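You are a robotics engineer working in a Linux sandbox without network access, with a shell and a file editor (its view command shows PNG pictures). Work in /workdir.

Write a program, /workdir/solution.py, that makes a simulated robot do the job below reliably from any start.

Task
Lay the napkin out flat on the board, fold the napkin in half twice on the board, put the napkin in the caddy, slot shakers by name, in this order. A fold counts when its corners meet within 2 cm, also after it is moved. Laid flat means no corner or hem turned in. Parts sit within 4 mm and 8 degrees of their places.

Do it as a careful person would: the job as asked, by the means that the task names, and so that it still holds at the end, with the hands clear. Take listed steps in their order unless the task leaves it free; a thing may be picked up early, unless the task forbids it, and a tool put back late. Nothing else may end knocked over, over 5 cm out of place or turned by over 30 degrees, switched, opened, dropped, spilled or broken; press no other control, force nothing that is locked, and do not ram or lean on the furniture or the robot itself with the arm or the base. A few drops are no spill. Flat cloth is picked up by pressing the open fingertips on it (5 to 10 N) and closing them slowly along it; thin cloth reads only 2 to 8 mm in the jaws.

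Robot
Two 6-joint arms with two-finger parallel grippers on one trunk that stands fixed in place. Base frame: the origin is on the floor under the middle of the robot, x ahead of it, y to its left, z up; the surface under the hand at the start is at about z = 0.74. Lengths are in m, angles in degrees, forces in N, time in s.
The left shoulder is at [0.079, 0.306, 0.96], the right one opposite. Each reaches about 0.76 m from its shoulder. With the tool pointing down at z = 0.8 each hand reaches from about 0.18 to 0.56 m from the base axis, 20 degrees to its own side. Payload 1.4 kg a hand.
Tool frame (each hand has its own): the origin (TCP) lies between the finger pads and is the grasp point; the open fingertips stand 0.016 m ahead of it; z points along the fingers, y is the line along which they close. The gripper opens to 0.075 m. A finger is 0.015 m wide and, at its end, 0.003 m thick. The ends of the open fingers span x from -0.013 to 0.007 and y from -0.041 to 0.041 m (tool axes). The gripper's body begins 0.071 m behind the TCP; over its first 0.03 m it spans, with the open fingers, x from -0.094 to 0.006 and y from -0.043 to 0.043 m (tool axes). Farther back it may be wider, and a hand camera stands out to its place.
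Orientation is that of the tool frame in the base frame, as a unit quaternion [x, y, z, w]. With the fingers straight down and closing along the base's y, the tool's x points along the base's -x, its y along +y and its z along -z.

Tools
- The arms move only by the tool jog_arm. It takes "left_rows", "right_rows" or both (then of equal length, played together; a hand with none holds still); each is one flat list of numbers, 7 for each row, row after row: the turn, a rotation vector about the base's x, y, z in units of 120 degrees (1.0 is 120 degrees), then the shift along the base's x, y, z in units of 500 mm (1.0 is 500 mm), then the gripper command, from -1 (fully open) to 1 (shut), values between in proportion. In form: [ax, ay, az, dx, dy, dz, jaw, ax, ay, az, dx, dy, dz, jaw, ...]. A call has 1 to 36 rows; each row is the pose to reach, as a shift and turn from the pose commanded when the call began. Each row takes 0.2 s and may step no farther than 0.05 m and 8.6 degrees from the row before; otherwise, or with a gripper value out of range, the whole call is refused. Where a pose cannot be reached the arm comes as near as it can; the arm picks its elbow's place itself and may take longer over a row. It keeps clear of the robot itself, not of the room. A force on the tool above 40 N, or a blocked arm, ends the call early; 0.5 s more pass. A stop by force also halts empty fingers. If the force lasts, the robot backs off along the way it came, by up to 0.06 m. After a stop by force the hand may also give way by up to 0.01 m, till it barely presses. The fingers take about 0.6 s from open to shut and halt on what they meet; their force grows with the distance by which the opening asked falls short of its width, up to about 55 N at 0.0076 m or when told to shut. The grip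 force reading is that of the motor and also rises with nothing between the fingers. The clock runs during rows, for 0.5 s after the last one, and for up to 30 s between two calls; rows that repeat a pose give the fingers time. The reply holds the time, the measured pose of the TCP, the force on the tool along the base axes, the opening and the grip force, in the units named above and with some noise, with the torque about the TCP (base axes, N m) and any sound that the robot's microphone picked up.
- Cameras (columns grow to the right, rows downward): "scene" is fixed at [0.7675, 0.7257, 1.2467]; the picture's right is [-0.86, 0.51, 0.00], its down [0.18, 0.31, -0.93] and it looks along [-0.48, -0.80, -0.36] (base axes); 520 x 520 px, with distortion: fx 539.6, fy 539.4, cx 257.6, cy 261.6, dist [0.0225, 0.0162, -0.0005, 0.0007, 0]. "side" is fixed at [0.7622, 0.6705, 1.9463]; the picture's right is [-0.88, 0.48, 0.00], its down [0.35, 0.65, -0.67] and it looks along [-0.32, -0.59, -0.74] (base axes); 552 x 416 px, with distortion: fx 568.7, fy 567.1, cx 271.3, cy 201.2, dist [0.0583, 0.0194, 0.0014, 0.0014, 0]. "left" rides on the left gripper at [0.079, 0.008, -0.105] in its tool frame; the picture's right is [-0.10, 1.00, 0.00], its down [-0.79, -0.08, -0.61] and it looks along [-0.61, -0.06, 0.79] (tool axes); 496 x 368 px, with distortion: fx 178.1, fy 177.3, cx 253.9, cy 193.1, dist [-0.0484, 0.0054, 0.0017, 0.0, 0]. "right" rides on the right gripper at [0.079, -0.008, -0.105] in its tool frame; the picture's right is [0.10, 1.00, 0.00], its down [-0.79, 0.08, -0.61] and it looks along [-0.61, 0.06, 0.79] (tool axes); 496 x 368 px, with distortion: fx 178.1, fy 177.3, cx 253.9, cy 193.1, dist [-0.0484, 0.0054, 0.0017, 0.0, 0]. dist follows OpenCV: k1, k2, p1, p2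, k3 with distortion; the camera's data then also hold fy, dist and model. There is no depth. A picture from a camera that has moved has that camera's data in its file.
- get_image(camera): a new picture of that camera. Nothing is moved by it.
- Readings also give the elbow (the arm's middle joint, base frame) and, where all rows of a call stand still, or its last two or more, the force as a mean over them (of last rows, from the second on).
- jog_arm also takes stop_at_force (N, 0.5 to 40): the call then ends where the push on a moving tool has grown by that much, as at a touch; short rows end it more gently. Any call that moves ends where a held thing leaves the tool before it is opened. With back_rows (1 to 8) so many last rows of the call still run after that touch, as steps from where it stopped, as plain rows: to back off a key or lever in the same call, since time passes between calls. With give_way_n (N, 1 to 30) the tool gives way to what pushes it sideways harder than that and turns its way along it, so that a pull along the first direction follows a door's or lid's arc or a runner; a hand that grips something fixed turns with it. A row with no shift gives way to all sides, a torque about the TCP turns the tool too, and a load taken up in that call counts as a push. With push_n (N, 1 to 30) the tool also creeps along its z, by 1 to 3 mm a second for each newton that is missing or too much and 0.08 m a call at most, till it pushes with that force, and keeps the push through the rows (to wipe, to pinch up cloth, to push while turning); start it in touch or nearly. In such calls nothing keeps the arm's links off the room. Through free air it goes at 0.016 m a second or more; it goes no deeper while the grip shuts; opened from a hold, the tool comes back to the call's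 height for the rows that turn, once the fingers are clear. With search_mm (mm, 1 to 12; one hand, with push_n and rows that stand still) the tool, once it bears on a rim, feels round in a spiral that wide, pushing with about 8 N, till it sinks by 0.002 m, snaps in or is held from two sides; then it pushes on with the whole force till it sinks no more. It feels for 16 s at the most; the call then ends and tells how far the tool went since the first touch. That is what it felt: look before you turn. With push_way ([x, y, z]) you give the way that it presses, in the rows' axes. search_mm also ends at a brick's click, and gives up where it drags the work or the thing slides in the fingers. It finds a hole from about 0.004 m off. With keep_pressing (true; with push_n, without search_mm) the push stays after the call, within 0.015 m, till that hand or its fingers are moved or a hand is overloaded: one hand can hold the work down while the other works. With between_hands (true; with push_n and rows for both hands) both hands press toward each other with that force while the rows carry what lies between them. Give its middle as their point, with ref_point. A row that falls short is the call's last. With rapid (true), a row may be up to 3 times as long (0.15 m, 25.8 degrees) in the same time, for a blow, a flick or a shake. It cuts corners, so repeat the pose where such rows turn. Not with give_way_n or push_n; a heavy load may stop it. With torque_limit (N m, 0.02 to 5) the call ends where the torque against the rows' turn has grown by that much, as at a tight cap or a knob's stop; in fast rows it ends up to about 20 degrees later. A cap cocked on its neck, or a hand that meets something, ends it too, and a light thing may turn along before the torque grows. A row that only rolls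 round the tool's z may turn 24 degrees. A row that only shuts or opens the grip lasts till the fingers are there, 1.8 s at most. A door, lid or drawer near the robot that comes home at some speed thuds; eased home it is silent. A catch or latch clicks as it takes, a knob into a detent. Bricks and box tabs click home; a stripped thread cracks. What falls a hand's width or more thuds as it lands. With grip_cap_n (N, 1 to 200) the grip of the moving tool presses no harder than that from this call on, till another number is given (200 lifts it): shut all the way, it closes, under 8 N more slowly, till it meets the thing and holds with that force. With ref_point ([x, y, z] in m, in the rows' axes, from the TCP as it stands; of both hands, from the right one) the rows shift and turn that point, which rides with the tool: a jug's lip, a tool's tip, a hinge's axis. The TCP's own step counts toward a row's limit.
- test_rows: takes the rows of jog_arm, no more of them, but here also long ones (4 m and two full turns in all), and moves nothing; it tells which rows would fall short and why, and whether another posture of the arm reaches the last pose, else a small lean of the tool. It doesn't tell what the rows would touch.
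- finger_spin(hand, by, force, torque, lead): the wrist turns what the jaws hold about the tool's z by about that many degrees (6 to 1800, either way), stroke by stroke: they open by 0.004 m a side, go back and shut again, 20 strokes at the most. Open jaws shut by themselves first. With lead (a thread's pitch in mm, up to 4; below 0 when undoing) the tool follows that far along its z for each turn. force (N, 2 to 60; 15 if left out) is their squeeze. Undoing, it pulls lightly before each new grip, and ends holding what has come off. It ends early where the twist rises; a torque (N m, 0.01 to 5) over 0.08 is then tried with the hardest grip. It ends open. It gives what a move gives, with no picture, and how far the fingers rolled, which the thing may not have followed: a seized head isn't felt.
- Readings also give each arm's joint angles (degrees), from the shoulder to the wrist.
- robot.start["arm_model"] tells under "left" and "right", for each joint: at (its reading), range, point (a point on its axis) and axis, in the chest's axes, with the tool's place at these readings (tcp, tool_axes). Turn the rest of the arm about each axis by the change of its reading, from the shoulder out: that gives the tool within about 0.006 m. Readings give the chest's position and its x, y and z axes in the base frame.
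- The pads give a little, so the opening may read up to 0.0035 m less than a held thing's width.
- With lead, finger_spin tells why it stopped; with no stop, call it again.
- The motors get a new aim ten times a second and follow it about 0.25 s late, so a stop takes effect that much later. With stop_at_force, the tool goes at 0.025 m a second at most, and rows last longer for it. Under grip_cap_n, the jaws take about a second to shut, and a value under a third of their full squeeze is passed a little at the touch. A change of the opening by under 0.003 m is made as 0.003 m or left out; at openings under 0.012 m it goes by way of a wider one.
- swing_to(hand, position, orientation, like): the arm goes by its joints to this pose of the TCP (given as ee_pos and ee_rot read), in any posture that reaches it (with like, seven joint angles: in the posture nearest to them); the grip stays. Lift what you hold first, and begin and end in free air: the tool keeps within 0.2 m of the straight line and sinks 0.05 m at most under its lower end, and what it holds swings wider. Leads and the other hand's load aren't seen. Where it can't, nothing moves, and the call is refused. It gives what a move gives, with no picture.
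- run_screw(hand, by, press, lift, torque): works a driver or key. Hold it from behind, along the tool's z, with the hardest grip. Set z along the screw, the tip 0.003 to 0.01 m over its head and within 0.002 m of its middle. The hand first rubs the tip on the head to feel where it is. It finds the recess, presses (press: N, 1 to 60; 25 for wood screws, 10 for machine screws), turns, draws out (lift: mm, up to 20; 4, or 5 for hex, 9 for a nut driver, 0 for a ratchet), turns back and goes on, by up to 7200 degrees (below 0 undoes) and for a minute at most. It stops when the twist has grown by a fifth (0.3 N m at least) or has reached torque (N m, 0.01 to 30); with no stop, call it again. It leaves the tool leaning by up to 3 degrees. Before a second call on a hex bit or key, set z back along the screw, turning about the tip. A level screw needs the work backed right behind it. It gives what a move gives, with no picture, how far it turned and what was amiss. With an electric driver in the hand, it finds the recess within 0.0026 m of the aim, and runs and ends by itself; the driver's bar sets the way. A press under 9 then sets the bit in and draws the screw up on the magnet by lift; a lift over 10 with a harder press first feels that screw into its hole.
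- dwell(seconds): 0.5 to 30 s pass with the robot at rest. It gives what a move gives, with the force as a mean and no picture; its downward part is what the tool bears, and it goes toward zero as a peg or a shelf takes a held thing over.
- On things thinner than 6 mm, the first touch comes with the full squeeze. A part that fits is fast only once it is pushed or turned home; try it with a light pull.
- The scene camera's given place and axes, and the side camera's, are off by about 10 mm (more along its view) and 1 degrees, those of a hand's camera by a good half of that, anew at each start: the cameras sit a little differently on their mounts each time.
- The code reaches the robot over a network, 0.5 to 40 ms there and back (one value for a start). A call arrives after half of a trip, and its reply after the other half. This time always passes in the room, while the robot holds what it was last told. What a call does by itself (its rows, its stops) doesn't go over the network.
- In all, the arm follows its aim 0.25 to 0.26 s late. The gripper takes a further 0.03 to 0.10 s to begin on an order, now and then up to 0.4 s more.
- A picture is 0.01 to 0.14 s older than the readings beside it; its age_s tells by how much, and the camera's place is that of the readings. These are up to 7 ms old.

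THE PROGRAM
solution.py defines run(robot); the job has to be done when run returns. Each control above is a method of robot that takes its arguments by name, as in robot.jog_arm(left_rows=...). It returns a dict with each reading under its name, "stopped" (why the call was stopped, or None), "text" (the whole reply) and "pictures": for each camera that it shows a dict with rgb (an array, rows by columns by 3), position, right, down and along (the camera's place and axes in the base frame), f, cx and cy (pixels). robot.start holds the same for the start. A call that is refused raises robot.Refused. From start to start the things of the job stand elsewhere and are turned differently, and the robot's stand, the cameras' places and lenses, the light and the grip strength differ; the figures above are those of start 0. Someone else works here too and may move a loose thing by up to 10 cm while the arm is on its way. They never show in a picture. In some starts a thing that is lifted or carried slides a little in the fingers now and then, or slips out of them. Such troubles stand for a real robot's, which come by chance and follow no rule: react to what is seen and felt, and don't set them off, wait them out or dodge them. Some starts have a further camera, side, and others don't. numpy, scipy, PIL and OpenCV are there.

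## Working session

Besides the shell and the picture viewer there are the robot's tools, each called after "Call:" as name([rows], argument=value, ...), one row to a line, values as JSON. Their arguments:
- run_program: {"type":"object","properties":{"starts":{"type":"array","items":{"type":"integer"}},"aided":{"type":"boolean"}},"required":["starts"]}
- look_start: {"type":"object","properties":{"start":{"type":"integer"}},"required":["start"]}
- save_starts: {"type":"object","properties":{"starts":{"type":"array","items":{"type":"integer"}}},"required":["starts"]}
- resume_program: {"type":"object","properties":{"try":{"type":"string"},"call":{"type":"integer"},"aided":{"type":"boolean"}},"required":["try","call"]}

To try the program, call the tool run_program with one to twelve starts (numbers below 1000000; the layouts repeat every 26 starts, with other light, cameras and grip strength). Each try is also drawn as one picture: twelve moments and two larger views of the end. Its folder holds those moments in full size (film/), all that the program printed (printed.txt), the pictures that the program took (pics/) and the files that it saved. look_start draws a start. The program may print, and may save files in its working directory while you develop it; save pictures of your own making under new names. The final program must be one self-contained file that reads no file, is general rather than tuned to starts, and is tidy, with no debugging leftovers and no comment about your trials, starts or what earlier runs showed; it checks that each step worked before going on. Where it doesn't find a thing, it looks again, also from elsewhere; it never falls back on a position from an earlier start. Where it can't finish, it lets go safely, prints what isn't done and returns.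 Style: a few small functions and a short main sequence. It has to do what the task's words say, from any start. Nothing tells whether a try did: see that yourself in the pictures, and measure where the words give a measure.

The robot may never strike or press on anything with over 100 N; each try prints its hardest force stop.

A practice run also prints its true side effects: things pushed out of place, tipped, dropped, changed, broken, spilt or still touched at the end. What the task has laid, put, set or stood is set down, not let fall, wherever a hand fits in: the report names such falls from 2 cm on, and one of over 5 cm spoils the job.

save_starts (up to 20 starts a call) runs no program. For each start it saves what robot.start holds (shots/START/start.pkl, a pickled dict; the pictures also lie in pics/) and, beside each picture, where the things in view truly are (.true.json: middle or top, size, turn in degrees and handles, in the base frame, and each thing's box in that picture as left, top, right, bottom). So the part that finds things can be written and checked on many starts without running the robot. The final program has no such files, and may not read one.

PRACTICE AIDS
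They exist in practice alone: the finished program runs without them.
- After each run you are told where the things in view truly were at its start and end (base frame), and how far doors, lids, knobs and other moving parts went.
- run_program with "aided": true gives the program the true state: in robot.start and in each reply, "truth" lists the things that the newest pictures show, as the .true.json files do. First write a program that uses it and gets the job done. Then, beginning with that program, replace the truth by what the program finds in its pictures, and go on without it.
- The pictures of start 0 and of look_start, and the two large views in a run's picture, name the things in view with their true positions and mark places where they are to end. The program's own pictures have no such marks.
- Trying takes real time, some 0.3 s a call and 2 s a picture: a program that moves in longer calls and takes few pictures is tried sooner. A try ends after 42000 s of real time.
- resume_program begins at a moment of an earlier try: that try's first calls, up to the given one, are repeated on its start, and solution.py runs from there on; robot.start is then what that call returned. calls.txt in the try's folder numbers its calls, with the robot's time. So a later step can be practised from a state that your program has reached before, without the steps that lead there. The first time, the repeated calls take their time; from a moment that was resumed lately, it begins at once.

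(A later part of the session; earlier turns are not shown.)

```bash
cd /workdir; cat dev/debug.py exp/base.py exp/wrap.py exp/r5.py
```

```text
# ---- development only
import pickle, os, time, sys, traceback
np.set_printoptions(suppress=True, linewidth=200, precision=3)
class Spy:
    def __init__(s, robot):
        s.r, s.start, s.Refused, s.n = robot, robot.start, robot.Refused, 0
        s.truth = robot.start.get("truth"); s.calls = []; s.t = 0; s.boards = [t for t in s.truth or [] if t["name"] == "board"]
    def __getattr__(s, name):
        def call(**kw):
            if s.t > CAP[0] or time.time() > WALL[0]: raise TimeoutError("cap")
            r = getattr(s.r, name)(**kw); s.n += 1; s.t = r.get("t", s.t)
            if r.get("truth"): s.truth = r["truth"]
            s.boards = s.boards or [t for t in s.truth or [] if t["name"] == "board"]
            if r.get("stopped"): log("STOPPED", r["stopped"])
            for k in r:
                if "out of reach" in k or "short" in k: log(k, r[k])
            s.calls.append((name, kw, {k: v for k, v in r.items() if k != "pictures"}))
            return r
        return call
SPY = [None]; CAP = [1500]; WALL = [time.time() + 1e5]
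def log(*a):
    with open("log.txt", "a") as f: print("[%d %.0fs]" % (SPY[0].n, SPY[0].t), *a, file=f)
def truth(name, key="centre"):
    v = np.array([t[key] for t in SPY[0].truth if t["name"] == name and key in t][0])
    if RIG and key in ("centre", "top", "own_corners", "corners"):
        b = [t for t in SPY[0].boards if "yaw" in t][0]
        v = apply(RIG[0].world.frame("board") @ np.linalg.inv(pose([*b.get("top", b.get("centre"))[:2], TABLE_Z], turn(np.radians(b["yaw"] + 90) * UP))), v)
    return v
RIG = []; LIGHT = [None]
def snap(tag, cams=("scene",)):
    for c in cams:
        if c in ("side",) and c not in SIDE: continue
        im = SPY[0].get_image(camera=c)["pictures"][c]["rgb"]
        cv2.imwrite("s%03d_%s_%s.png" % (SPY[0].n, tag, c), im[..., ::-1])
    t = [t for t in SPY[0].truth or [] if t["name"] == "napkin"]
    if t: log("snap", tag, t[0]["own_corners"], {k: v for k, v in t[0].items() if k not in ("own_corners", "corners", "name")})
SIDE = ["side"]
def keep(tag, obj):
    pickle.dump(obj.__dict__ if isinstance(obj, View) else obj, open("k%03d_%s.pkl" % (SPY[0].n, tag), "wb"))
def checkpoint(rig, **extra):
    pickle.dump(({k: v for k, v in rig.__dict__.items() if k not in ("robot", "world")}, rig.world.state, rig.world.covariance, dict(extra, start=LIGHT[0], boards=SPY[0].boards)), open("cp%03d.pkl" % SPY[0].n, "wb"))
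    log("checkpoint")
def restore(robot, path, start):
    class R0: pass
    d, state, covariance, extra = pickle.load(open(path, "rb"))
    r0 = R0(); r0.start = extra.get("start") or pickle.load(open("/workdir/shots/%d/start.pkl" % start, "rb")); LIGHT[0] = dict(r0.start, pictures={})
    rig = Rig(r0); rig.world.state, rig.world.covariance = state, covariance
    if extra.get("boards"): SPY[0].boards = extra["boards"]
    rig.__dict__.update(d); rig.robot = robot
    RIG[:] = [rig]
    if 'left_ee_pos' in robot.start: rig.reading = robot.start
    return rig, extra
def run(robot):
    SPY[0] = Spy(robot); LIGHT[0] = dict(robot.start, pictures={})
    try: experiment(SPY[0])
    except Exception: log(traceback.format_exc())
    finally: pickle.dump(SPY[0].calls, open("calls.pkl", "wb"))
X, Y = np.eye(3)[:2]
START = int(os.getcwd().split("start")[-1].split("_")[0]) if "start" in os.getcwd() else 0
def state(rig, tag, cams=()):
    for c in cams or ("scene",):
        im = SPY[0].get_image(camera=c)["pictures"][c]["rgb"]
        if cams: cv2.imwrite("s%03d_%s_%s.png" % (SPY[0].n, tag, c), im[..., ::-1])
    C = truth("napkin", "own_corners"); B = truth("board", "top")
    d = lambda i, j: int(round(1000 * np.linalg.norm(C[i] - C[j])))
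    log("@" + tag, ((C - B) * 1000).round().astype(int).tolist(), "sides", [d(0, 1), d(1, 2), d(2, 3), d(3, 0)], "diag", [d(0, 2), d(1, 3)],
        "open", truth("napkin", "lies_open"), "top", int(1000 * (truth("napkin", "top_z") - BOARD_Z)))
    return C
def resumed(robot, run, k):
    import glob
    return restore(robot, sorted(glob.glob("/workdir/runs/%s_start%d/cp*.pkl" % (run, START)))[k], START)[0]
def variant():
    L = open("/workdir/tmp/queue.txt").read().split("\n"); open("/workdir/tmp/queue.txt", "w").write("\n".join(L[1:]))
    log("variant", L[0]); return eval("dict(" + L[0] + ")")
def spread(C):
    return int(1000 * max(np.linalg.norm(a - b) for a in C for b in C))

def truth_now(rig):
    SPY[0].get_image(camera="scene"); return truth("napkin", "own_corners")
def pairs(rig, tag):
    """corners relative to the board, in the order far-left, near-left, near-right, far-right of the flat napkin"""
    C = truth_now(rig)[[1, 2, 3, 0]]; D = ((C - board_top(rig)[:3, 3]) * 1000).round().astype(int)
    log("#" + tag, D.tolist(), "L", (D[0] - D[1]).tolist(), "R", (D[3] - D[2]).tolist(), "spread", spread(C)); return C
AID = [True]
def note(rig, tag, views, napkin=None, point=None):
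    C = None
    line = ""
    if SPY[0].truth:
        C = truth("napkin", "own_corners"); B = board_top(rig)[:3, 3]
        err = [int(1000 * np.linalg.norm((C - p)[:, :2], axis=1).min()) for p in napkin.corners] if napkin else None
        line = "z%s open %.2f err %s" % (((C - B)[:, 2] * 1000).round().astype(int), truth("napkin", "lies_open"), np.array(err))
    if napkin: log("@" + tag[:6], line, "A%.2f" % napkin.area, (napkin.sides() * 1000).astype(int), "b%s" % np.array([int(1000 * napkin.bluntness(k)) for k in range(4)]))
    pickle.dump(dict(views=[dict(v.__dict__, rgb=v.rgb.astype(np.float16), free=v.free.astype(np.uint8)) for v in views], state=rig.world.state, C=C, open=truth("napkin", "lies_open") if C is not None else 0), open("k%03d_%s.pkl" % (SPY[0].n, tag), "wb"))
    z = BOARD_Z if point is None else point[2]
    g = Grid(board_top(rig)[:3, 3] if point is None else point, (0.44, 0.44) if point is None else (0.3, 0.3), 0.001); P = [g.picture(v, z + 0.002) for v in views]
    w = [s * (1e-6 + np.exp(-np.linalg.norm(g.xy - v.place[:2] - [0.05, 0], axis=-1) / 0.01 + 20)) for (c, s), v in zip(P, views)]
    im = np.clip(sum(c * k[..., None] for (c, s), k in zip(P, w)) / (sum(w)[..., None] + 1e-12), 0, 255).astype(np.uint8)[..., ::-1].copy()
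    for c in [] if C is None else C: cv2.circle(im, tuple(int(k) for k in g.cell(c)[::-1]), 4, (0, 255, 0), 1)
    for c in napkin.corners if napkin else []: cv2.circle(im, tuple(int(k) for k in g.cell(c)[::-1]), 2, (255, 255, 0), -1)
    cv2.imwrite("s%03d_%s.png" % (SPY[0].n, tag), im[::-1, ::-1]); checkpoint(rig)
TAG = ["start"]
_nob = napkin_on_board
def napkin_on_board(rig, views):
    n = _nob(rig, views); RIG[:] = [rig]; note(rig, TAG[0], views, n); return n
_pick_up = pick_up
ROCK = []
def rocked(rig, axes): ROCK.append([round(float(a @ rig.reading[h + "_torque"]) * 100) for h, a in axes.items()] + [round(rig.reading[h + "_contact_force"][2]) for h in axes])
def pick_up(rig, pinches, *a, **k):
    ROCK[:] = []; ok = _pick_up(rig, pinches, *a, **k); log("rock", np.array(ROCK).T.tolist())
    log("pick", ok, [(h[0], "t%d" % round(np.degrees(np.arccos(-p.pose(rig, h)[2, 2]))), ((rig.tip(h) - p.middle - p.drift * p.bite)[:2] * 1000).round().astype(int).tolist(), rig.gap(h)) for h, p in pinches.items()])
    return ok
def tagged(name):
    f = globals()[name]
    def g(*a, **k):
        TAG[0] = name[:11]; return f(*a, **k)
    globals()[name] = g
for name in ("draw_corners_out", "unroll_corner", "shake_out_corner", "first_fold", "push_away", "second_fold"): tagged(name)

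def peeked(rig, hand, seen, spot, outward, both):
    snap2("peek", hand); C = truth("napkin", "own_corners"); near = np.argsort(np.linalg.norm((C - spot)[:, :2], axis=1))[:2]
    really = (C[near, 2] - BOARD_Z).min() > 0.025
    log("peek", both, really, seen and round(1000 * (seen.farthest(outward) - spot) @ outward), mm(C[near] - rig.tip(hand)), rig.gap(hand)); return both
def closed_truly(rig):
    return round(heading_of(truth("napkin") - truth("napkin", "own_corners").mean(0)))
def mm(v): return (np.asarray(v) * 1000).round().astype(int).tolist()
def snap2(tag, cam="scene"):
    im = SPY[0].get_image(camera=cam)["pictures"][cam]
    if cam != "scene":
        return cv2.imwrite("s%03d_%s.png" % (SPY[0].n, tag), cv2.resize(im["rgb"][10:330, 94:414], (440, 440))[..., ::-1])
    v = View(im); u = v.project(truth("napkin", "own_corners").mean(0) + 0.02 * UP).astype(int)
    a = np.pad(im["rgb"], ((120, 120), (120, 120), (0, 0)))[u[1]:u[1] + 240, u[0]:u[0] + 240]
    if a.size: cv2.imwrite("s%03d_%s.png" % (SPY[0].n, tag), cv2.resize(a, (440, 440))[..., ::-1])
def probe(tag):
    rig = RIG[0]; snap2("p" + tag); C = truth("napkin", "own_corners"); B = board_top(rig)[:3, 3]
    log("#" + tag, ((C - B) * 1000).round().astype(int).tolist(), "tips", [((rig.tip(h) - B) * 1000).round().astype(int).tolist() for h in HANDS], [rig.gap(h) for h in HANDS]); return C
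def result(rig, tag):
    C = truth_now(rig); D = ((C - board_top(rig)[:3, 3]) * 1000).round().astype(int)
    order = min(([0, 1, 2, 3], [0, 3, 1, 2], [0, 2, 1, 3]), key=lambda o: np.linalg.norm(D[o[0]] - D[o[1]]) + np.linalg.norm(D[o[2]] - D[o[3]]))
    log("=" + tag, D.tolist(), "pairs", [(D[order[k]] - D[order[k + 1]]).tolist() for k in (0, 2)], "spread", spread(C), "open", truth("napkin", "lies_open"), "top", int(1000 * (truth("napkin", "top_z") - BOARD_Z)))

def shaker_truth(rig):
    SPY[0].get_image(camera="scene"); return {t["name"].split()[0]: t for t in SPY[0].truth if t["name"].endswith("shaker")}
def in_caddy(p):
    c = [t for t in SPY[0].truth + SPY[0].start.get("truth", []) if t["name"] == "caddy"][0]; o = np.array(c["top"]) + [0.036, 0, -0.006] if "top" in c else np.array(c["centre"]) - [0, 0, 0.015]
    return np.array(p) - o
def held_truth():
    S = [t for t in SPY[0].truth if t["name"].endswith("shaker")]
    t = max(S, key=lambda t: t["centre"][2]) if HELD[0] is None else ([t for t in S if t["name"].startswith(HELD[0])] or [None])[0]
    return t and (t["name"][:3], (in_caddy(t["centre"]) * 1000).round().astype(int).tolist(), t["tilt"])
HELD = [None]
def aligned(rig, hand, miss):
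    if SPY[0].truth: log("  miss", (miss * 1000).round(1), "true", held_truth(), "gap", rig.gap(hand))
def pressed(rig, hand, h):
    snap2("pressed", hand)
    if SPY[0].truth: log("  pressed %.1f" % (h * 1000), "true", held_truth(), "F", rig.reading[hand + "_contact_force"])
def taken(rig, hand, tilt, name):
    HELD[0] = name; log("taken", hand, tilt, name, hand and rig.gap(hand), hand and hand in rig.loads and (rig.loads[hand][8:].mean(0) * 1000).round(1)); checkpoint(rig)
_look = Rig.look
def look(self, hand, rough=False):
    v = _look(self, hand, rough)
    if any(n > 25 and f < 0.3 * n for f, n in v.edge_counts.values()): log("few edges", {k: (int(a), int(b)) for k, (a, b) in v.edge_counts.items()})
    if TAG[0] == "shakers":
        pickle.dump(dict(view=dict(v.__dict__, rgb=v.rgb.astype(np.float16), free=v.free.astype(np.uint8)), state=self.world.state, hand=hand, truth=SPY[0].truth, load=self.loads.get(hand)), open("v%03d.pkl" % SPY[0].n, "wb"))
    return v
Rig.look = look
_cbp = cap_by_parallax
def cap_by_parallax(views, near):
    r = _cbp(views, near); log("  cap", None if r is None else ((r - near) * 1000).round(1), None if r is None else round(r[2], 3)); return r
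def stage(rig, name, f, *a):
    try: return f(rig, *a)
    except Unfinished as e: log("UNFINISHED", name, e)
def saved_napkin(rig, run, call):
    import glob
    views = []
    for d in pickle.load(open(glob.glob("/workdir/runs/%s_start%d/k%03d_*.pkl" % (run, START, call))[0], "rb"))["views"]:
        v = View.__new__(View); v.__dict__.update(d, rgb=d["rgb"].astype(np.float32), free=d["free"].astype(np.float32)); views.append(v)
    return _nob(rig, views)
def at_call(robot, run, call):
    rig = restore(robot, "/workdir/runs/%s_start%d/cp%03d.pkl" % (run, START, call), START)[0]; log("clock", time.strftime("%H:%M:%S")); return rig
def relook(rig, hand):
    try: napkin_on_board(rig, [rig.look(hand)])
    except Exception as e: log("relook", e)
def clock(): log("clock", time.strftime("%H:%M:%S"), round(time.process_time()))
def pat(rig, n, heading, z):
    p = at_height(n.farthest(direction(heading)) - 0.024 * direction(heading), z); stroke(rig, p, p + 0.003 * direction(heading))
def experiment(robot):
    CAP[0] = 750; WALL[0] = time.time() + 75 * 60; clock()
    rig = Rig(robot); survey(rig); RIG[:] = [rig]
    side = 1 if board_top(rig)[1, 3] > 0.055 else -1; log("side", side)
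    n = fold_once(rig, side); clock()
    try: n = fold_again(rig, n, side)
    finally: clock()
    if spread(truth("napkin", "own_corners")) > 70: return
    if START % 2: pat(rig, n, n.yaw - 45 * side + 180, BOARD_Z); result(rig, "patted"); TAG[0] = "patted"; n = see_napkin(rig)
    TAG[0] = "carry"; put_in_caddy(rig, n, side)
    if START % 2 == 0:
        n = see_napkin_at_caddy(rig); pat(rig, n, 90 + wrap(n.yaw + 45 - 90, 90), BOARD_Z - 0.008); result(rig, "patted2")
    log("in caddy", mm(apply(np.linalg.inv(compartment(rig)), truth_now(rig)))); clock()
```

```bash
cd /workdir; cat tmp/rel.py; python3 tmp/rel.py 117,118,119,120 2>&1 | head -80
```

```text
import sys,glob,re,numpy as np
runs=sys.argv[1].split(',')
for d in sorted(d for r in runs for d in glob.glob('/workdir/runs/%s_*'%r)):
    s=d.split('start')[-1]; out={}; side=None
    for l in open(d+'/log.txt'):
        m=re.search(r'\] side (-?1)',l)
        if m: side=int(m.group(1))
        m=re.search(r'\] [#=](\w+) (\[\[.*?\]\])',l)
        if m:
            C=np.array(eval(m.group(2))); t=re.search(r'tips (\[\[.*?\]\])',l)
            out[m.group(1)]=(C,np.array(eval(t.group(1))) if t else None)
    if 'square' not in out or 'downA' not in out: continue
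    o=[0,3,2,1] if side==-1 else [1,2,3,0]; near=1 if side==-1 else 0; f=np.array([1,-side,1])
    F=lambda v:'%4d%4d%3d |'%tuple(v*f)
    S=out['strip'][0][o]; A,TA=out['heldA']; E,TE=out['heldE']; D,TD=out['downA']; Q=out['square'][0][o]; A,E,D=A[o],E[o],D[o]; t=TD[near]*[1,1,0]
    print(s,'V%d'%(int(s)%3),'%2d'%side,'strip',F(S[3]-S[2]),'heldA',F(A[2]-TA[near]),F(A[3]-TA[near]),'downA',F(D[2]-TD[near]),F(D[3]-TD[near]),'z%2d'%TD[near][2],'end',F(Q[0]-t),F(Q[2]-t),F(Q[3]-t))
Traceback (most recent call last):
  File "/workdir/tmp/rel.py", line 5, in <module>
    for l in open(d+'/log.txt'):
             ~~~~^^^^^^^^^^^^^^
FileNotFoundError: [Errno 2] No such file or directory: '/workdir/runs/117_start3173/log.txt'
```

```bash
cd /workdir; grep -h -E "=(strip|square|caddy|swivelled)" runs/120_start*/log.txt | head -0; for d in runs/119_start* runs/120_start*; do echo $d; grep -E "=(strip|square)" $d/log.txt | cut -c1-170; done
```

```text
runs/119_start3149
[313 443s] =strip [[-137, -191, 1], [-140, 124, 1], [-149, 95, 1], [-131, -187, 2]] pairs [[-6, -4, -1], [9, 29, 0]] spread 315 open 0.51 top 14
[374 514s] =square [[-134, -112, 1], [-110, -102, 8], [-127, -73, 24], [-131, -113, 1]] pairs [[-3, 1, 0], [17, -29, -16]] spread 46 open 0.24 top 27
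runs/119_start3150
[175 235s] =strip [[-36, -176, 1], [-18, 140, 1], [-22, 132, 1], [-32, -170, 2]] pairs [[-4, -6, -1], [4, 8, 0]] spread 316 open 0.5 top 14
[236 303s] =square [[-54, -39, 1], [-41, -41, 15], [-58, -39, 20], [-53, -37, 2]] pairs [[-1, -2, -1], [17, -2, -5]] spread 19 open 0.25 top 26
runs/119_start3158
[150 211s] =strip [[-151, -161, 1], [-144, 161, 1], [-141, 147, 2], [-146, -152, 2]] pairs [[-5, -9, -1], [-3, 14, -1]] spread 322 open 0.51 top 15
[213 280s] =square [[-183, 17, 1], [-173, 31, 11], [-184, 33, 10], [-181, 23, 2]] pairs [[-2, -6, -1], [11, -2, 1]] spread 20 open 0.26 top 24
runs/119_start3159
[162 219s] =strip [[-107, -132, 1], [-117, 188, 1], [-60, 180, 2], [-109, -111, 1]] pairs [[2, -21, 0], [-57, 8, -1]] spread 320 open 0.51 top 15
runs/119_start3160
runs/119_start3173
runs/119_start3184
runs/119_start3203
[171 236s] =strip [[-32, -199, 1], [-41, 121, 1], [-42, 111, 10], [-26, -188, 2]] pairs [[-6, -11, -1], [1, 10, -9]] spread 320 open 0.5 top 15
[242 316s] =square [[-52, -16, 6], [-73, -34, 1], [-75, -44, 2], [-54, -20, 11]] pairs [[2, 4, -5], [2, 10, -1]] spread 36 open 0.26 top 28
runs/119_start3206
[205 283s] =strip [[-144, -192, 1], [-140, 126, 1], [-141, 112, 14], [-133, -186, 2]] pairs [[-11, -6, -1], [1, 14, -13]] spread 318 open 0.49 top 15
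[266 348s] =square [[-129, -147, 1], [-125, -136, 14], [-132, -146, 12], [-121, -142, 2]] pairs [[-8, -5, -1], [7, 10, 2]] spread 17 open 0.27 top 26
runs/119_start3209
runs/119_start3219
[173 241s] =strip [[-49, -187, 1], [-36, 133, 1], [-32, 125, 2], [-38, -176, 2]] pairs [[-11, -11, -1], [-4, 8, -1]] spread 319 open 0.51 top 15
[234 313s] =square [[-44, -129, 1], [-28, -123, 17], [-31, -128, 13], [-33, -125, 2]] pairs [[-11, -4, -1], [3, 5, 4]] spread 23 open 0.26 top 29
runs/119_start3221
[188 255s] =strip [[-31, -145, 1], [-24, 176, 1], [-6, 172, 2], [-24, -133, 11]] pairs [[-7, -12, -10], [-18, 4, -1]] spread 321 open 0.51 top 14
[245 325s] =square [[-33, -4, 1], [-17, -4, 5], [-18, -7, 1], [-31, 8, 8]] pairs [[-2, -12, -7], [1, 3, 4]] spread 21 open 0.27 top 27
runs/120_start3224
[149 200s] =strip [[-98, -147, 1], [-96, 172, 1], [-76, 170, 2], [-95, -129, 2]] pairs [[-3, -18, -1], [-20, 2, -1]] spread 319 open 0.5 top 15
[212 271s] =square [[-107, -44, 1], [-99, -15, 22], [-94, -19, 22], [-102, -32, 2]] pairs [[-5, -12, -1], [-5, 4, 0]] spread 37 open 0.24 top 26
runs/120_start3225
[494 740s] =strip [[-135, -170, 1], [-117, 149, 1], [-107, 124, 2], [-132, -158, 2]] pairs [[-3, -12, -1], [-10, 25, -1]] spread 319 open 0.47 top 24
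runs/120_start3226
[102 151s] =strip [[-151, -165, 1], [-127, 149, 1], [-121, 148, 7], [-145, -155, 2]] pairs [[-6, -10, -1], [-6, 1, -6]] spread 314 open 0.51 top 15
[172 227s] =square [[-128, 71, 6], [-135, 85, 1], [-128, 85, 4], [-143, 64, 10]] pairs [[15, 7, -4], [-7, 0, -3]] spread 26 open 0.28 top 23
runs/120_start3227
[106 156s] =strip [[-145, -165, 1], [-107, 151, 1], [-117, 137, 2], [-135, -160, 2]] pairs [[-10, -5, -1], [10, 14, -1]] spread 318 open 0.5 top 14
[170 224s] =square [[-130, -99, 1], [-115, -84, 8], [-139, -83, 7], [-122, -99, 2]] pairs [[-8, 0, -1], [24, -1, 1]] spread 24 open 0.26 top 38
runs/120_start3228
[243 326s] =strip [[-25, -167, 1], [-18, 152, 1], [50, 132, 2], [-18, -154, 13]] pairs [[-7, -13, -12], [-68, 20, -1]] spread 319 open 0.5 top 17
runs/120_start3230
[98 143s] =strip [[-161, -183, 1], [-148, 134, 1], [-157, 119, 4], [-148, -179, 2]] pairs [[-13, -4, -1], [9, 15, -3]] spread 317 open 0.51 top 15
[161 217s] =square [[-151, -58, 1], [-135, -40, 27], [-167, -39, 21], [-138, -63, 2]] pairs [[-13, 5, -1], [32, -1, 6]] spread 42 open 0.26 top 28
runs/120_start3231
[105 149s] =strip [[-47, -181, 1], [-74, 135, 1], [-69, 120, 2], [-35, -166, 25]] pairs [[-12, -15, -24], [-5, 15, -1]] spread 317 open 0.49 top 25
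[167 212s] =square [[-35, -133, 1], [-33, -114, 9], [-42, -119, 20], [-39, -131, 6]] pairs [[4, -2, -5], [9, 5, -11]] spread 24 open 0.27 top 23
runs/120_start3233
[159 223s] =strip [[-109, -170, 1], [-94, 145, 1], [-86, 139, 2], [-109, -156, 2]] pairs [[0, -14, -1], [-8, 6, -1]] spread 315 open 0.51 top 15
[223 298s] =square [[-107, 39, 8], [-95, 54, 1], [-90, 49, 2], [-106, 44, 13]] pairs [[-1, -5, -5], [-5, 5, -1]] spread 20 open 0.27 top 26
runs/120_start3235
runs/120_start3238
runs/120_start3243
[153 209s] =strip [[-148, -182, 1], [-127, 136, 1], [-126, 121, 12], [-136, -177, 2]] pairs [[-12, -5, -1], [-1, 15, -11]] spread 318 open 0.49 top 16
[215 275s] =square [[-150, -88, 1], [-128, -81, 24], [-157, -79, 10], [-143, -87, 2]] pairs [[-7, -1, -1], [29, -2, 14]] spread 32 open 0.27 top 26
runs/120_start3247
[191 250s] =strip [[19, -194, 1], [-32, 125, 1], [-22, 112, 2], [-2, -189, 2]] pairs [[21, -5, -1], [-10, 13, -1]] spread 322 open 0.46 top 28
[257 326s] =square [[-30, -16, 1], [-28, -10, 8], [-34, -9, 7], [-23, -17, 2]] pairs [[-7, 1, -1], [6, -1, 1]] spread 14 open 0.25 top 24
```

```bash
cd /workdir; python3 tmp/rel.py 118,119,120 2>&1 | head -80; cat tmp/rep.py; ls exp; cat exp/r4.py | head -60
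```

```text
3198 V0 -1 strip    5  10  0 | heldA  -13   4 12 |    1  -1  4 | downA  -21   6 12 |   -2  -2  2 | z18 end  -27 -13  1 |  -31 -11 13 |  -15  -7  7 |
3200 V2  1 strip   -7   8-11 | heldA   -5  -7 27 |   -2   0 18 | downA  -23  -6 17 |   -8  -9 14 | z16 end  -35   1  1 |  -30   1 29 |  -12   8 48 |
3204 V0 -1 strip    4   7 -3 | heldA    1   2 24 |    0   1  5 | downA   -7 -16 16 |    0  -2  2 | z18 end  -20 -21  1 |  -33 -22  1 |  -11  -7  9 |
3205 V1 -1 strip    6  11  0 | heldA   -8  -5  1 |   -3   8 -5 | downA   -7   3  1 |    9   1 -5 | z16 end  -24 -15  1 |  -24 -13 16 |    2  -6 18 |
3207 V0  1 strip   -1   4 -1 | heldA  -16  -2  1 |    1   4 -1 | downA  -11  14  1 |    0  -4  0 | z16 end  -22 -17  1 |  -17   4 27 |   -8 -20 18 |
3214 V1 -1 strip    1   7  0 | heldA   -3   0  5 |   -1   2  3 | downA   -5  -3  3 |   -2  -3  2 | z17 end  -22 -18  1 |  -11 -16 28 |   -6  -6 23 |
3215 V2 -1 strip   -1   7 -1 | heldA  -10  -9  8 |    1   1  1 | downA  -17   8  7 |   -1   3 -1 | z17 end  -27  -6  1 |  -27 -22 13 |  -11 -16 14 |
3217 V1 -1 strip    4  12 -8 | heldA  -11  -7  7 |    1   7 -5 | downA  -14  -2  8 |    6   3 -4 | z18 end  -15 -25  1 |  -15 -15  7 |    5   0 13 |
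3220 V1 -1 strip    2  13  0 | heldA   -8  -8 17 |   -1   0  4 | downA  -17  -6 12 |    0  -3  2 | z19 end   -4 -53  1 |  -32 -22  7 |  -11  -9 11 |
3149 V2 -1 strip    9  29  0 | heldA   -7  -6 21 |   -2  -1  2 | downA  -15  -9 14 |   -2  -2  0 | z17 end  -29 -15  1 |  -22  24 24 |   -5  -5  8 |
3150 V0 -1 strip    4   8  0 | heldA  -11  -7 19 |    0   1 10 | downA  -20   1 15 |   -4  -6  6 | z16 end  -28 -24  1 |  -32 -24 20 |  -15 -26 15 |
3158 V2 -1 strip   -3  14 -1 | heldA   -4  -4 12 |    0   1  3 | downA  -10  -1  6 |    1  -5  1 | z17 end  -22 -21  1 |  -23  -5 10 |  -12  -7 11 |
3203 V2  1 strip   -6  11 -1 | heldA   -2   2 -1 |    2   5  4 | downA   -2  -2  1 |   -2  -6  3 | z18 end  -37  -3  1 |  -18 -17 11 |  -16 -21  6 |
3206 V2 -1 strip    1  14-13 | heldA    0   1 15 |    1   1  9 | downA   -5 -10  9 |    0  -7  5 | z17 end  -14 -23  1 |  -17 -22 12 |  -10 -12 14 |
3219 V0 -1 strip   -4   8 -1 | heldA   -1   0 -1 |    0   1  1 | downA    0   2 -2 |    1  -1  0 | z16 end  -24 -22  1 |  -11 -21 13 |   -8 -16 17 |
3221 V2 -1 strip  -18   4 -1 | heldA    1   1  5 |   -4  -3  4 | downA   -2  -7  4 |   -5  -3  3 | z18 end  -27 -17  1 |  -12 -20  1 |  -11 -17  5 |
3224 V2 -1 strip  -20   2 -1 | heldA    6   4 -1 |   -3  -4  0 | downA    5  -1 -2 |   -5   5 -1 | z18 end  -13 -21  1 |    0   4 22 |   -5   8 22 |
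3226 V1  1 strip   -6  10 -1 | heldA   -8  -6 -5 |    0   3 -5 | downA   -5   6 -3 |    6   1 -4 | z17 end   -7 -25  1 |  -15  -4 10 |    0 -11  6 |
3227 V2 -1 strip   10  14 -1 | heldA  -12  -8 14 |   -1   1  0 | downA  -19   5 10 |    0  -2  0 | z17 end  -21 -18  1 |  -30  -2  7 |   -6  -3  8 |
3230 V2 -1 strip    9  15 -3 | heldA   -5  -3 23 |    0   1  3 | downA  -17  -4 16 |    1  -2  2 | z17 end  -19 -17  1 |  -35   2 21 |   -3   1 27 |
3231 V0 -1 strip   -5  15 -1 | heldA   -6  -7 -2 |    0   2 -1 | downA   -9   3 -3 |    0  -1 -2 | z18 end   -9 -24  1 |  -16 -10 20 |   -7  -5  9 |
3233 V2  1 strip    0  14 -1 | heldA   -9  -9 -4 |   -2  -1 -2 | downA   -9  11 -1 |   -3  -2  0 | z18 end  -19 -19  1 |  -30  -9 13 |  -31  -4  8 |
3243 V0 -1 strip   -1  15-11 | heldA    4   6 11 |   -8  12 -6 | downA    0  -7  4 |   10   9  4 | z18 end  -20 -14  1 |  -27  -5 10 |    2  -7 24 |
3247 V1 -1 strip  -10  13 -1 | heldA   -5  -4 11 |    0   2  9 | downA  -12  -3  6 |   -2  -8  5 | z18 end  -15 -23  1 |  -19 -16  7 |  -13 -17  8 |
import sys,glob,cv2,numpy as np,re
# usage: rep.py run 'logregex' 'pat,pat' width rows_per_start(last n pictures) [starts]
run,rx,pats,w=sys.argv[1],sys.argv[2],sys.argv[3],int(sys.argv[4]); per=int(sys.argv[5]) if len(sys.argv)>5 else 1
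ds=sorted((d for r in run.split(',') for d in glob.glob('/workdir/runs/%s_*'%r)),key=lambda d:(d.split('/')[-1][:3],int(d.split('start')[-1])))
if len(sys.argv)>6: ds=[d for d in ds if d.split('start')[-1] in sys.argv[6].split(',')]
rows=[]
for d in ds:
    s=d.split('start')[-1]
    if rx:
        for l in open(d+'/log.txt'):
            if re.search(rx,l): print(s,re.sub(r', ',',',l.rstrip().split('] ',1)[-1])[:210])
    ims=[]
    for p in pats.split(',') if pats else []:
        fs=sorted(glob.glob(d+'/s[0-9]*_'+p+'.png')); im=cv2.imread(fs[-1]) if fs else np.zeros((w,w,3),np.uint8)
        im=cv2.resize(im,(w,w),interpolation=cv2.INTER_AREA); cv2.putText(im,s+' '+p,(3,12),0,0.42,(0,255,255),1); ims.append(im)
    if ims: rows.append(np.hstack(ims))
if rows:
    while len(rows)%per: rows.append(rows[0]*0)
    cv2.imwrite('/workdir/tmp/m.png',np.vstack([np.hstack(rows[i:i+per]) for i in range(0,len(rows),per)]))
base.py
cloth.py
common.py
e1.py
e10.py
e11.py
e12.py
e13.py
e14.py
e15.py
e16.py
e17.py
e18.py
e19.py
e2.py
e20.py
e21.py
e3.py
e4.py
e5.py
e6.py
e7.py
e8.py
e9.py
f1.py
f2.py
f3.py
f4.py
f5.py
f6.py
f7.py
g1.py
g2.py
g3.py
g4.py
g5.py
h1.py
p1.py
p10.py
p11.py
p12.py
p13.py
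p14.py
p15.py
p16.py
p17.py
p18.py
p19.py
p2.py
p3.py
p4.py
p5.py
p6.py
p7.py
p8.py
p9.py
q1.py
q2.py
r1.py
r2.py
r3.py
r4.py
r5.py
s1.py
wrap.py
VARIANTS = [dict(FLIP_SPAN=0.138, BRUSH=0.03), dict(FLIP_SPAN=0.128, BRUSH=0.03), dict(FLIP_SPAN=0.138, BRUSH=0.0)]
def clock(): log("clock", time.strftime("%H:%M:%S"), round(time.process_time()))
def experiment(robot):
    V = VARIANTS[START % 3]; log("V", V); globals().update(V); CAP[0] = 800; WALL[0] = time.time() + 85 * 60; clock()
    rig = Rig(robot); survey(rig); RIG[:] = [rig]
    n = fold_once(rig); clock()
    try: n, closed = fold_again(rig, n)
    finally: clock()
    if spread(truth("napkin", "own_corners")) > 70: return
    TAG[0] = "carry"; put_in_caddy(rig, n, closed)
    log("in caddy", mm(apply(np.linalg.inv(compartment(rig)), truth_now(rig)))); clock()
```

```bash
cd /workdir; grep -il "centre_lift\|middle_lift\|lift_middle\|centre lift\|def centre\|def middle" exp/*.py; ls -lt exp | head -30; ls runs | sed 's/_.*//' | sort | uniq -c | tail -22
```

```text
total 344
-rw-r--r-- 1 agent agent  1011 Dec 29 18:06 r5.py
-rw-r--r-- 1 agent agent  7192 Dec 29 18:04 wrap.py
-rw-r--r-- 1 agent agent   680 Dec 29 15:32 r4.py
-rw-r--r-- 1 agent agent  3868 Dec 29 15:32 s1.py
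-rw-r--r-- 1 agent agent  3560 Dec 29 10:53 r3.py
-rw-r--r-- 1 agent agent  5009 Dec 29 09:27 r2.py
-rw-r--r-- 1 agent agent  3788 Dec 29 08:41 r1.py
-rw-r--r-- 1 agent agent  4844 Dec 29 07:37 p19.py
-rw-r--r-- 1 agent agent 12329 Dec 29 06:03 p18.py
-rw-r--r-- 1 agent agent 12958 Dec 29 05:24 p17.py
-rw-r--r-- 1 agent agent  9531 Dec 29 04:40 p16.py
-rw-r--r-- 1 agent agent 10042 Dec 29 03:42 p15.py
-rw-r--r-- 1 agent agent  6642 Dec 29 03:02 p14.py
-rw-r--r-- 1 agent agent  4607 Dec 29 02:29 p13.py
-rw-r--r-- 1 agent agent  5054 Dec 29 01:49 p12.py
-rw-r--r-- 1 agent agent  1818 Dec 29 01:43 q2.py
-rw-r--r-- 1 agent agent  3400 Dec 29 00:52 p11.py
-rw-r--r-- 1 agent agent  4823 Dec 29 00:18 p10.py
-rw-r--r-- 1 agent agent  2232 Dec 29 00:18 f1.py
-rw-r--r-- 1 agent agent  1724 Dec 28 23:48 p9.py
-rw-r--r-- 1 agent agent  3441 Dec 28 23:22 p8.py
-rw-r--r-- 1 agent agent  3395 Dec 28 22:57 p7.py
-rw-r--r-- 1 agent agent  5631 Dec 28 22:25 p6.py
-rw-r--r-- 1 agent agent  4437 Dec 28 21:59 p5.py
-rw-r--r-- 1 agent agent   903 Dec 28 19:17 p4.py
-rw-r--r-- 1 agent agent  1914 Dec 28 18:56 h1.py
-rw-r--r-- 1 agent agent   354 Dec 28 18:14 p3.py
-rw-r--r-- 1 agent agent  2421 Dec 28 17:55 g5.py
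-rw-r--r-- 1 agent agent  1355 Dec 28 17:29 g4.py
      1 099
      1 100
      1 101
     12 102
     12 103
      6 104
     12 105
     12 106
     12 107
     12 108
     12 109
     12 110
     12 111
     12 112
      1 113
      1 114
     12 115
     12 116
     12 117
     12 118
     12 119
     12 120
```

```bash
cd /workdir; grep -n "^def \|^class \|^VARI" exp/p16.py exp/p17.py exp/p18.py exp/p19.py exp/r1.py exp/r2.py exp/r3.py | cut -c1-200; cat exp/r2.py exp/r3.py | cut -c1-220
```

```text
exp/p16.py:1:def grip_on(rig, hand, pinch, corner, hem):
exp/p16.py:5:def pick_up_f(rig, pinches, height, force):
exp/p16.py:10:def carry(rig, napkin, opened, V):
exp/p16.py:37:def open_corner(n, opened):
exp/p16.py:47:def hands_at(rig, grips, sep, frames, speed=0.1):
exp/p16.py:50:def landing(rig, grips, sep, place, s, L, name):
exp/p16.py:60:def lay2(rig, grips, sep, place, s, V):
exp/p16.py:69:def fold_again(rig, strip, V):
exp/p16.py:110:VARIANTS = {2602: dict(land=L1, hang=1), 2628: dict(land=L2), 2654: dict(land=L1, comp=1), 2680: dict(land=L2, comp=1, hang=1), 2706: dict(land=L1, comp=1, hang=1), 2732: dict(land=L2, 
exp/p16.py:112:def experiment(robot):
exp/p17.py:1:def turned_about(T, point, angle):
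exp/p17.py:4:def swivel(rig, cloth, size, axis, angle, goal):
exp/p17.py:22:def turn_strip(rig, strip):
exp/p17.py:30:def grip_on(rig, hand, pinch, corner, hem):
exp/p17.py:34:def on_outline(n, p): return n.outline[np.linalg.norm(n.outline - p, axis=1).argmin()]
exp/p17.py:35:def take_end(rig, strip, V):
exp/p17.py:61:def open_corner(n, opened):
exp/p17.py:66:def hands_at(rig, grips, sep, frames, speed=0.1):
exp/p17.py:69:def drape2(rig, pinches, grips, hem, V):
exp/p17.py:89:def flip2(rig, pinches, grips, hem, V):
exp/p17.py:113:def close_up(rig, point, tag):
exp/p17.py:117:def sweep(rig, n, opened):
exp/p17.py:121:def iron(rig, n, opened, way, inset):
exp/p17.py:127:def carry(rig, n, opened, V):
exp/p17.py:144:VARIANTS = {2758: dict(hem=0.027, brush="loose", carry="side"), 2784: dict(hem=0.027, brush="wide", carry="top"), 2810: dict(hem=0.027, brush="run", z=0.06, carry="pleat"),
exp/p17.py:148:def experiment(robot):
exp/p18.py:1:def turned_about(T, point, angle):
exp/p18.py:4:def swivel(rig, cloth, size, axis, angle, goal):
exp/p18.py:22:def turn_strip(rig, strip):
exp/p18.py:33:def grip_on(rig, hand, pinch, corner, hem):
exp/p18.py:37:def on_outline(n, p): return n.outline[np.linalg.norm(n.outline - p, axis=1).argmin()]
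exp/p18.py:38:def open_corner(n, opened):
exp/p18.py:43:def take_end(rig, strip, V):
exp/p18.py:74:def hands_at(rig, grips, frames, speed=0.1):
exp/p18.py:77:def lower_corner(seen):
exp/p18.py:85:def drape2(rig, pinches, grips, hem, width, V):
exp/p18.py:103:def close_up(rig, point, tag):
exp/p18.py:107:def nip(rig, hand, pinch, closed, tag):
exp/p18.py:114:def gather(rig, n, steps):
exp/p18.py:122:def carry(rig, n, V):
exp/p18.py:147:VARIANTS = {2888: dict(hem=0.042, g=[P, D], carry="hem"), 2914: dict(g=[P, D], carry="closed"), 2940: dict(g=[U, W], carry="pleat"),
exp/p18.py:151:def experiment(robot):
exp/p19.py:1:def open_corner(n, opened=135):
exp/p19.py:6:def close_up(rig, point, tag):
exp/p19.py:10:def iron(rig, n, kind):
exp/p19.py:18:def carry(rig, n, kind):
exp/p19.py:40:VARIANTS = {2966: dict(span=0.118, lands=2, unlean=0, irons=I1, carry="line"), 2992: dict(span=0.108, lands=2, unlean=1, irons=I2, carry="diamond"), 3018: dict(span=0.128, lands=1, unlea
exp/p19.py:44:def experiment(robot):
exp/r1.py:1:def lean_toward(T, toward, angle):
exp/r1.py:3:def page_fold(rig, strip, V):
exp/r1.py:49:def experiment(robot):
exp/r2.py:1:def lean_toward(T, toward, angle):
exp/r2.py:3:def page_fold(rig, strip, V):
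exp/r2.py:51:def low_arc():
exp/r2.py:54:VARIANTS = {3044: dict(A=("push", 0.023), low=1), 3070: dict(A=("push", 0.03), low=1), 3096: dict(A=("push", 0.038), low=1, E=0.035), 3122: dict(A=("pleat", 0.035), low=1, lean=45, z=0.02
exp/r2.py:57:def experiment(robot):
exp/r3.py:1:def swivel(rig, pad, angle):
exp/r3.py:21:def side_carry(rig, n):
exp/r3.py:32:VARIANTS = {0: dict(span=0.138, brush=0.03), 1: dict(span=0.128, brush=0.03), 2: dict(span=0.138, brush=0, carry="side"), 3: dict(span=0.148, brush=0.03), 4: dict(span=0.128, brush=0, car
exp/r3.py:35:def experiment(robot):
def lean_toward(T, toward, angle):
    return leaned(T, np.cross(direction(toward), UP) * np.radians(angle))
def page_fold(rig, strip, V):
    s = V.get("s") or (1 if board_top(rig)[1, 3] >= 0 else -1)
    near, far = HANDS[::s]
    C = strip.corners
    A0, E0, A1, E1 = (C[2], C[3], C[1], C[0]) if s > 0 else (C[1], C[0], C[2], C[3])
    along = unit(A1 - A0 + E1 - E0); ahead = s * np.cross(along, UP); yaw = heading_of(ahead); inward = unit(along + ahead); back = unit(ahead - along)
    kind, d = V["A"]
    if kind == "push": pa, turning, inset = hem_pinch(A0, -inward, d, -45 * s, 0.002), 90, 0.8 * d * back
    if kind == "hem":
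        q = strip.outline[np.linalg.norm(strip.outline - (A0 + 0.012 * ahead), axis=1).argmin()]
        pa, turning, inset = hem_pinch(q, -along, d, 0, 0.002), 0, 0.012 * ahead - 0.8 * d * along
    if kind == "pleat": pa, turning, inset = pleat(A0, inward, -135 * s, 0.012, 0.045), 90, d * back
    pinches = {near: pa}
    if not pick_up(rig, pinches, 0.012): let_go(rig, pinches); return False
    probe("heldA"); snap2("heldA", near)
    a = at_height(rig.tip(near), BOARD_Z)
    def near_pose(point, t=0, more=0): return lean_toward(tool_pose(point, pa.heading + s * t * turning), yaw - (25 + 20 * more) * s, 32 + more * (V.get("lean", 32) - 32))
    rig.go({near: near_pose(a + 0.012 * UP)}, 0.1)
    rig.travel({far: shifted(hem_pinch(E0, back, 0.032, 45 * s).pose(rig, far), 0.07 * UP)})
    seen = napkin_on_board(rig, [rig.look(far)])
    if seen and np.linalg.norm(seen.farthest(back) - E0) < 0.045: E0 = seen.farthest(back)
    pe = pinches[far] = hem_pinch(E0, back, V.get("E", 0.027), 45 * s, 0.002)
    if not pick_up(rig, {far: pe}, 0.012): let_go(rig, pinches); return False
    probe("heldE")
    span = (rig.tip(far) - a) * [1, 1, 0]; log("span", mm([span @ ahead, span @ along])); span = (span @ ahead) * ahead
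    def poses(point, t, u):
        return {near: near_pose(point, t), far: tool_pose(point + span, pe.heading - s * u * V.get("eyaw", 75))}
    def move(steps, speed=0.1):
        P = [poses(*step) for step in steps]
        return rig.go({hand: [p[hand] for p in P] for hand in HANDS}, speed)
    pull = next((p for p in np.arange(0, 0.1, 0.01) if rig.distance(far, a + span + (0.23 - p) * along) < 0.66), 0.1); log("pull", pull)
    h = V.get("h", 0.115); top = a + h * UP - pull * along
    move([(a + 0.07 * UP, 0.4, 0), (top, 1, 0), (top + 0.05 * along, 1, 0.3)]); probe("top2"); snap2("top2", near)
    def lower_corner(hands):
        seen = napkin_on_board(rig, [rig.look(hand) for hand in hands]); return seen.farthest(-back)
    A1 = lower_corner(HANDS)
    def target(): return A1 + inset + 0.004 * back
    move([(target() - 0.12 * along + h * UP, 1, 0.7), (target() - 0.075 * along + (h - 0.018) * UP, 1, 1), (target() - 0.04 * along + 0.065 * UP, 1, 1)]); probe("mid")
    A2 = lower_corner([near]); log("lower", mm(A1 - board_top(rig)[:3, 3]), mm(A2 - A1))
    if np.linalg.norm(A2 - A1) < 0.03: A1 = A2
    z = V.get("z", 0.018)
    move([(target() - 0.015 * along + 0.04 * UP, 1, 1), (target() + max(z, 0.022) * UP, 1, 1)], 0.07); probe("low")
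    rig.grip({far: 0.03}, rows=4); rig.busy.discard(far)
    T = rig.tool(far); rig.go({far: [shifted(T, -0.03 * T[:3, 2] + 0.01 * along), shifted(T, 0.1 * UP + 0.02 * ahead - 0.1 * along)]}); probe("freeE")
    T = rig.eased(near, near_pose(target() + z * UP, 1, 1))
    rig.go({near: T}, 0.05); rig.settle({near: T}, tries=2); probe("downA"); snap2("downA", near); log("lean", round(np.degrees(np.arccos(-T[2, 2]))))
    rig.grip({near: 0.03}, rows=4); probe("opened")
    rig.go({near: shifted(T, -0.05 * T[:3, 2])}, 0.08); rig.busy.clear(); return True
def low_arc():
    global TURNED_BACK
    LANDING[-1] = [0.145, 0, 0.125]; TURNED_BACK = np.array([0.1, 0, 0.1]); LOWERING[:] = [[[0.07, 0, 0.082], [0.038, 0, 0.058]], [[0.015, 0, 0.03], [0, 0, 0.012]]]
VARIANTS = {3044: dict(A=("push", 0.023), low=1), 3070: dict(A=("push", 0.03), low=1), 3096: dict(A=("push", 0.038), low=1, E=0.035), 3122: dict(A=("pleat", 0.035), low=1, lean=45, z=0.028),
            2405: dict(A=("push", 0.023), low=1, E=0.022), 2431: dict(A=("push", 0.03)), 2457: dict(A=("hem", 0.02), low=1), 2483: dict(A=("pleat", 0.035), lean=45, z=0.028, E=0.022),
            2378: dict(A=("push", 0.026), low=1, lean=45), 2404: dict(A=("push", 0.038), low=1), 2430: dict(A=("hem", 0.024), E=0.022), 2456: dict(A=("push", 0.019), low=1, lean=15)}
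def experiment(robot):
    V = VARIANTS[START]; log("V", V); CAP[0] = 190
    if V.get("low"): low_arc()
    rig = Rig(robot); survey(rig); RIG[:] = [rig]
    n = lay_flat(rig); log("FLAT"); CAP[0] = 310
    while not first_fold(rig, push_away(rig, n)): n = lay_flat(rig)
    TAG[0] = "strip"; n = see_napkin(rig); result(rig, "strip")
    TAG[0] = "fold2"
    while not page_fold(rig, n, V): TAG[0] = "again"; n = see_napkin(rig); result(rig, "again")
    TAG[0] = "square"; n = see_napkin(rig); result(rig, "square"); log("clock", time.strftime("%H:%M:%S"))
def swivel(rig, pad, angle):
    legs = int(abs(angle) / 32) + 1
    shares = np.linspace(0, 1, 4 * legs + 1)
    goal = np.maximum(onto_board(rig, pad.middle, 0.122), [0.33, -9, 0])
    path = [pad.middle + min(4 * share, 1) * (goal - pad.middle) for share in shares]
    hand = rig.nearer(goal)
    headings = rig.bearing(hand, goal) + angle * (shares - 0.5)
    tilt = next((tilt for tilt in range(0, 36, 4) if all(
        rig.reaches(hand, tool_pose(point + 0.01 * UP, heading, tilt)) for point, heading in zip(path, headings))), 36)
    log("swivel", hand, round(angle), "tilt", tilt)
    rig.openings[hand] = 0.06
    above = {hand: tool_pose(path[0] + 0.02 * UP, headings[0], tilt)}
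    if not rig.travel(above):
        rig.settle(above, 0.002)
        for k in range(0, 4 * legs, 4):
            level(rig, [hand], 3 if k else 10)
            R, tip = rig.tool(hand)[:3, :3], rig.tip(hand)
            turns = [yawed(heading - headings[k]) @ R for heading in headings[k + 1:k + 5]]
            rig.go({hand: [pose(at_height(point, tip[2]) - R @ TIP, R) for point, R in zip(path[k + 1:], turns)]}, 0.06, **pressing(7))
    rig.rise([hand], BOARD_Z + 0.04, 0.08)
def side_carry(rig, n):
    inside = compartment(rig); centre = inside[:3, 3]
    out = direction(n.yaw - 90); corner = n.side_middle(2); pinch = hem_pinch(corner, out, 0.04, 0, 0.002)
    hand = min(HANDS, key=lambda hand: max(rig.distance(hand, corner), rig.distance(hand, centre - 0.08 * LEFT)))
    if pick_up(rig, {hand: pinch}, 0.022):
        probe("heldC"); tip = rig.tip(hand); h = 0.795
        way = -inside[:3, 1]; end = centre + 0.06 * way; H = heading_of(way) + 90
        P = [(tip, h, pinch.heading), (centre - 0.2 * way if tip[1] > centre[1] + 0.22 else tip, 0.805, H), (centre - 0.05 * way, 0.805, H), (end - 0.04 * way, 0.79, H), (end, 0.762, H)]
        rig.go({hand: [tool_pose(at_height(p, z), heading) for p, z, heading in P]}, 0.07); probe("carried")
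    let_go(rig, {hand: pinch})
    see_napkin_at_caddy(rig); result(rig, "caddy")
VARIANTS = {0: dict(span=0.138, brush=0.03), 1: dict(span=0.128, brush=0.03), 2: dict(span=0.138, brush=0, carry="side"), 3: dict(span=0.148, brush=0.03), 4: dict(span=0.128, brush=0, carry="side"),
            6: dict(span=0.138, brush=0.03), 7: dict(span=0.148, brush=0, carry="side"), 9: dict(span=0.138, brush=0), 12: dict(span=0.128, brush=0.03), 13: dict(span=0.138, brush=0.03, carry="side"),
            14: dict(span=0.138, brush=0.03), 19: dict(span=0.148, brush=0.03)}
def experiment(robot):
    V = VARIANTS[START % 26]; log("V", V); PAR.update(V); CAP[0] = 330; WALL[0] = time.time() + 80 * 60; log("clock", time.strftime("%H:%M:%S"))
    rig = Rig(robot); survey(rig); RIG[:] = [rig]
    n = lay_flat(rig); log("FLAT"); CAP[0] = SPY[0].t + 130
    while not first_fold(rig, push_away(rig, n), 0.027): n = lay_flat(rig)
    TAG[0] = "strip"; n = see_napkin(rig); result(rig, "strip"); CAP[0] = SPY[0].t + 130
    n = fold_again(rig, n); log("clock", time.strftime("%H:%M:%S"))
    if spread(truth("napkin", "own_corners")) > 80: return
    CAP[0] = SPY[0].t + 90; TAG[0] = "carry"
    if V.get("carry") == "side":
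        swivel(rig, n, 180 if START % 2 else -180); TAG[0] = "swivelled"; n = see_napkin(rig); result(rig, "swivelled"); side_carry(rig, n)
    else:
        draw_into_caddy(rig, n); n = see_napkin_at_caddy(rig); result(rig, "caddy"); log("inside", in_compartment(rig, n.outline, -0.003))
    log("in caddy", mm(apply(np.linalg.inv(compartment(rig)), truth_now(rig))), "clock", time.strftime("%H:%M:%S"))
```

```bash
cd /workdir; grep -n "^def " exp/p[0-9].py exp/p1[0-5].py exp/q*.py exp/g*.py exp/f*.py exp/h1.py | grep -v "def experiment" | cut -c1-110 | head -90; grep -il "cent\b\|centre\|\"mid\"\|ridge" exp/*.py
```

```text
exp/p1.py:3:def survey(rig):
exp/p1.py:15:def sight(rig, tag, point=None):
exp/p1.py:26:def near_look(rig, point):
exp/p1.py:31:def pick_up(rig, pinches):
exp/p1.py:35:def pairs(C, way):
exp/p1.py:39:def flatten(rig):
exp/p1.py:46:def fold1(rig, C):
exp/p1.py:49:def fold2(rig, C):
exp/p1.py:53:def stow(rig, L, O):
exp/p5.py:1:def first_pinch(rig, hand, corner, hem, V):
exp/p5.py:9:def fold1(rig, napkin, V):
exp/p5.py:31:def fold2(rig, strip, V):
exp/p5.py:49:def both(*p): return dict(l=p, r=p)
exp/p6.py:1:def first_pinch(rig, hand, corner, hem, V):
exp/p6.py:7:def fold1(rig, napkin, V):
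exp/p6.py:30:def fold2(rig, strip, V):
exp/p6.py:53:def pat(rig, point, way, V):
exp/p7.py:1:def fold_middle(rig, strip, V):
exp/p7.py:16:def fold_flip(rig, strip, V):
exp/p8.py:1:def lay_over(rig, pinches, way, goal, V):
exp/p8.py:17:def fold_a(rig, n, V):
exp/p8.py:27:def fold_b(rig, n, V):
exp/p9.py:1:def flip(rig, strip, V):
exp/p10.py:1:def close_on(rig, hand, pinch, force, step):
exp/p10.py:5:def ridge(rig, hand, pinch, V):
exp/p10.py:16:def fold_middle(rig, n, V):
exp/p10.py:33:def flip(rig, strip, V):
exp/p11.py:1:def close_on(rig, hand, bite, to, force=10, step=0.003):
exp/p11.py:5:def ridge(rig, hand, pinch, V):
exp/p11.py:21:def fold_middle(rig, n, V):
exp/p12.py:1:def fold_again(rig, strip, V):
exp/p13.py:2:def fold_again(rig, strip, V):
exp/p14.py:1:def grip_on(rig, hand, pinch, corner, hem):
exp/p14.py:5:def drape2(rig, hem, grips, width, place, V):
exp/p14.py:13:def lay2(rig, grips, place, V):
exp/p14.py:23:def pick_up_f(rig, pinches, height, force):
exp/p14.py:28:def fold_again(rig, strip, V):
exp/p14.py:57:def carry(rig, napkin, opened, V):
exp/p15.py:1:def grip_on(rig, hand, pinch, corner, hem):
exp/p15.py:5:def drape2(rig, hem, grips, width, place, V):
exp/p15.py:13:def lay2(rig, grips, place, V):
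exp/p15.py:23:def pick_up_f(rig, pinches, height, force):
exp/p15.py:28:def fold_again(rig, strip, V):
exp/p15.py:61:def carry(rig, napkin, opened, V):
exp/p15.py:87:def open_corner(n, opened):
exp/p15.py:92:def tap(rig, start, end, gap=0.0):
exp/p15.py:102:def gather(rig, n, opened, steps):
exp/g1.py:1:def twist(rig, centre, angle, to):
exp/g1.py:10:def long_axis(n):
exp/g1.py:12:def fold2(rig, n, bite, inset, tilt):
exp/g1.py:28:def snap2(tag):
exp/g2.py:1:def glide(rig, start, end, heading, opening=0.0, force=3, hand=None):
exp/g3.py:1:def snap2(tag, cam="scene"):
exp/g3.py:8:def tips(rig, tag):
exp/g3.py:11:def drape(rig, n, v, held, free):
exp/g4.py:1:def trial(rig, v, d):
exp/g5.py:1:def flip(rig, n, v, free):
exp/f1.py:1:def first_pinch(rig, hand, corner, hem, V):
exp/f1.py:7:def fold1(rig, napkin, V):
exp/f2.py:2:def stroke(rig, strokes):
exp/f5.py:1:def stroke2(rig, start, end, down, along):
exp/f6.py:1:def fold1(rig, napkin, bite, inset):
exp/f6.py:15:def fold2(rig, napkin, bite, off=0.0):
exp/f6.py:23:def snap2(tag):
exp/h1.py:1:def pack(v): return dict(v.__dict__, rgb=v.rgb.astype(np.float16), free=v.free.astype(np.uint8))
exp/e10.py
exp/e11.py
exp/e2.py
exp/e3.py
exp/e4.py
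exp/e6.py
exp/e7.py
exp/e8.py
exp/f1.py
exp/g1.py
exp/p10.py
exp/p11.py
exp/p19.py
exp/p4.py
exp/p5.py
exp/p6.py
exp/p7.py
exp/p8.py
exp/r1.py
exp/r2.py
exp/r3.py
exp/s1.py
exp/wrap.py
```

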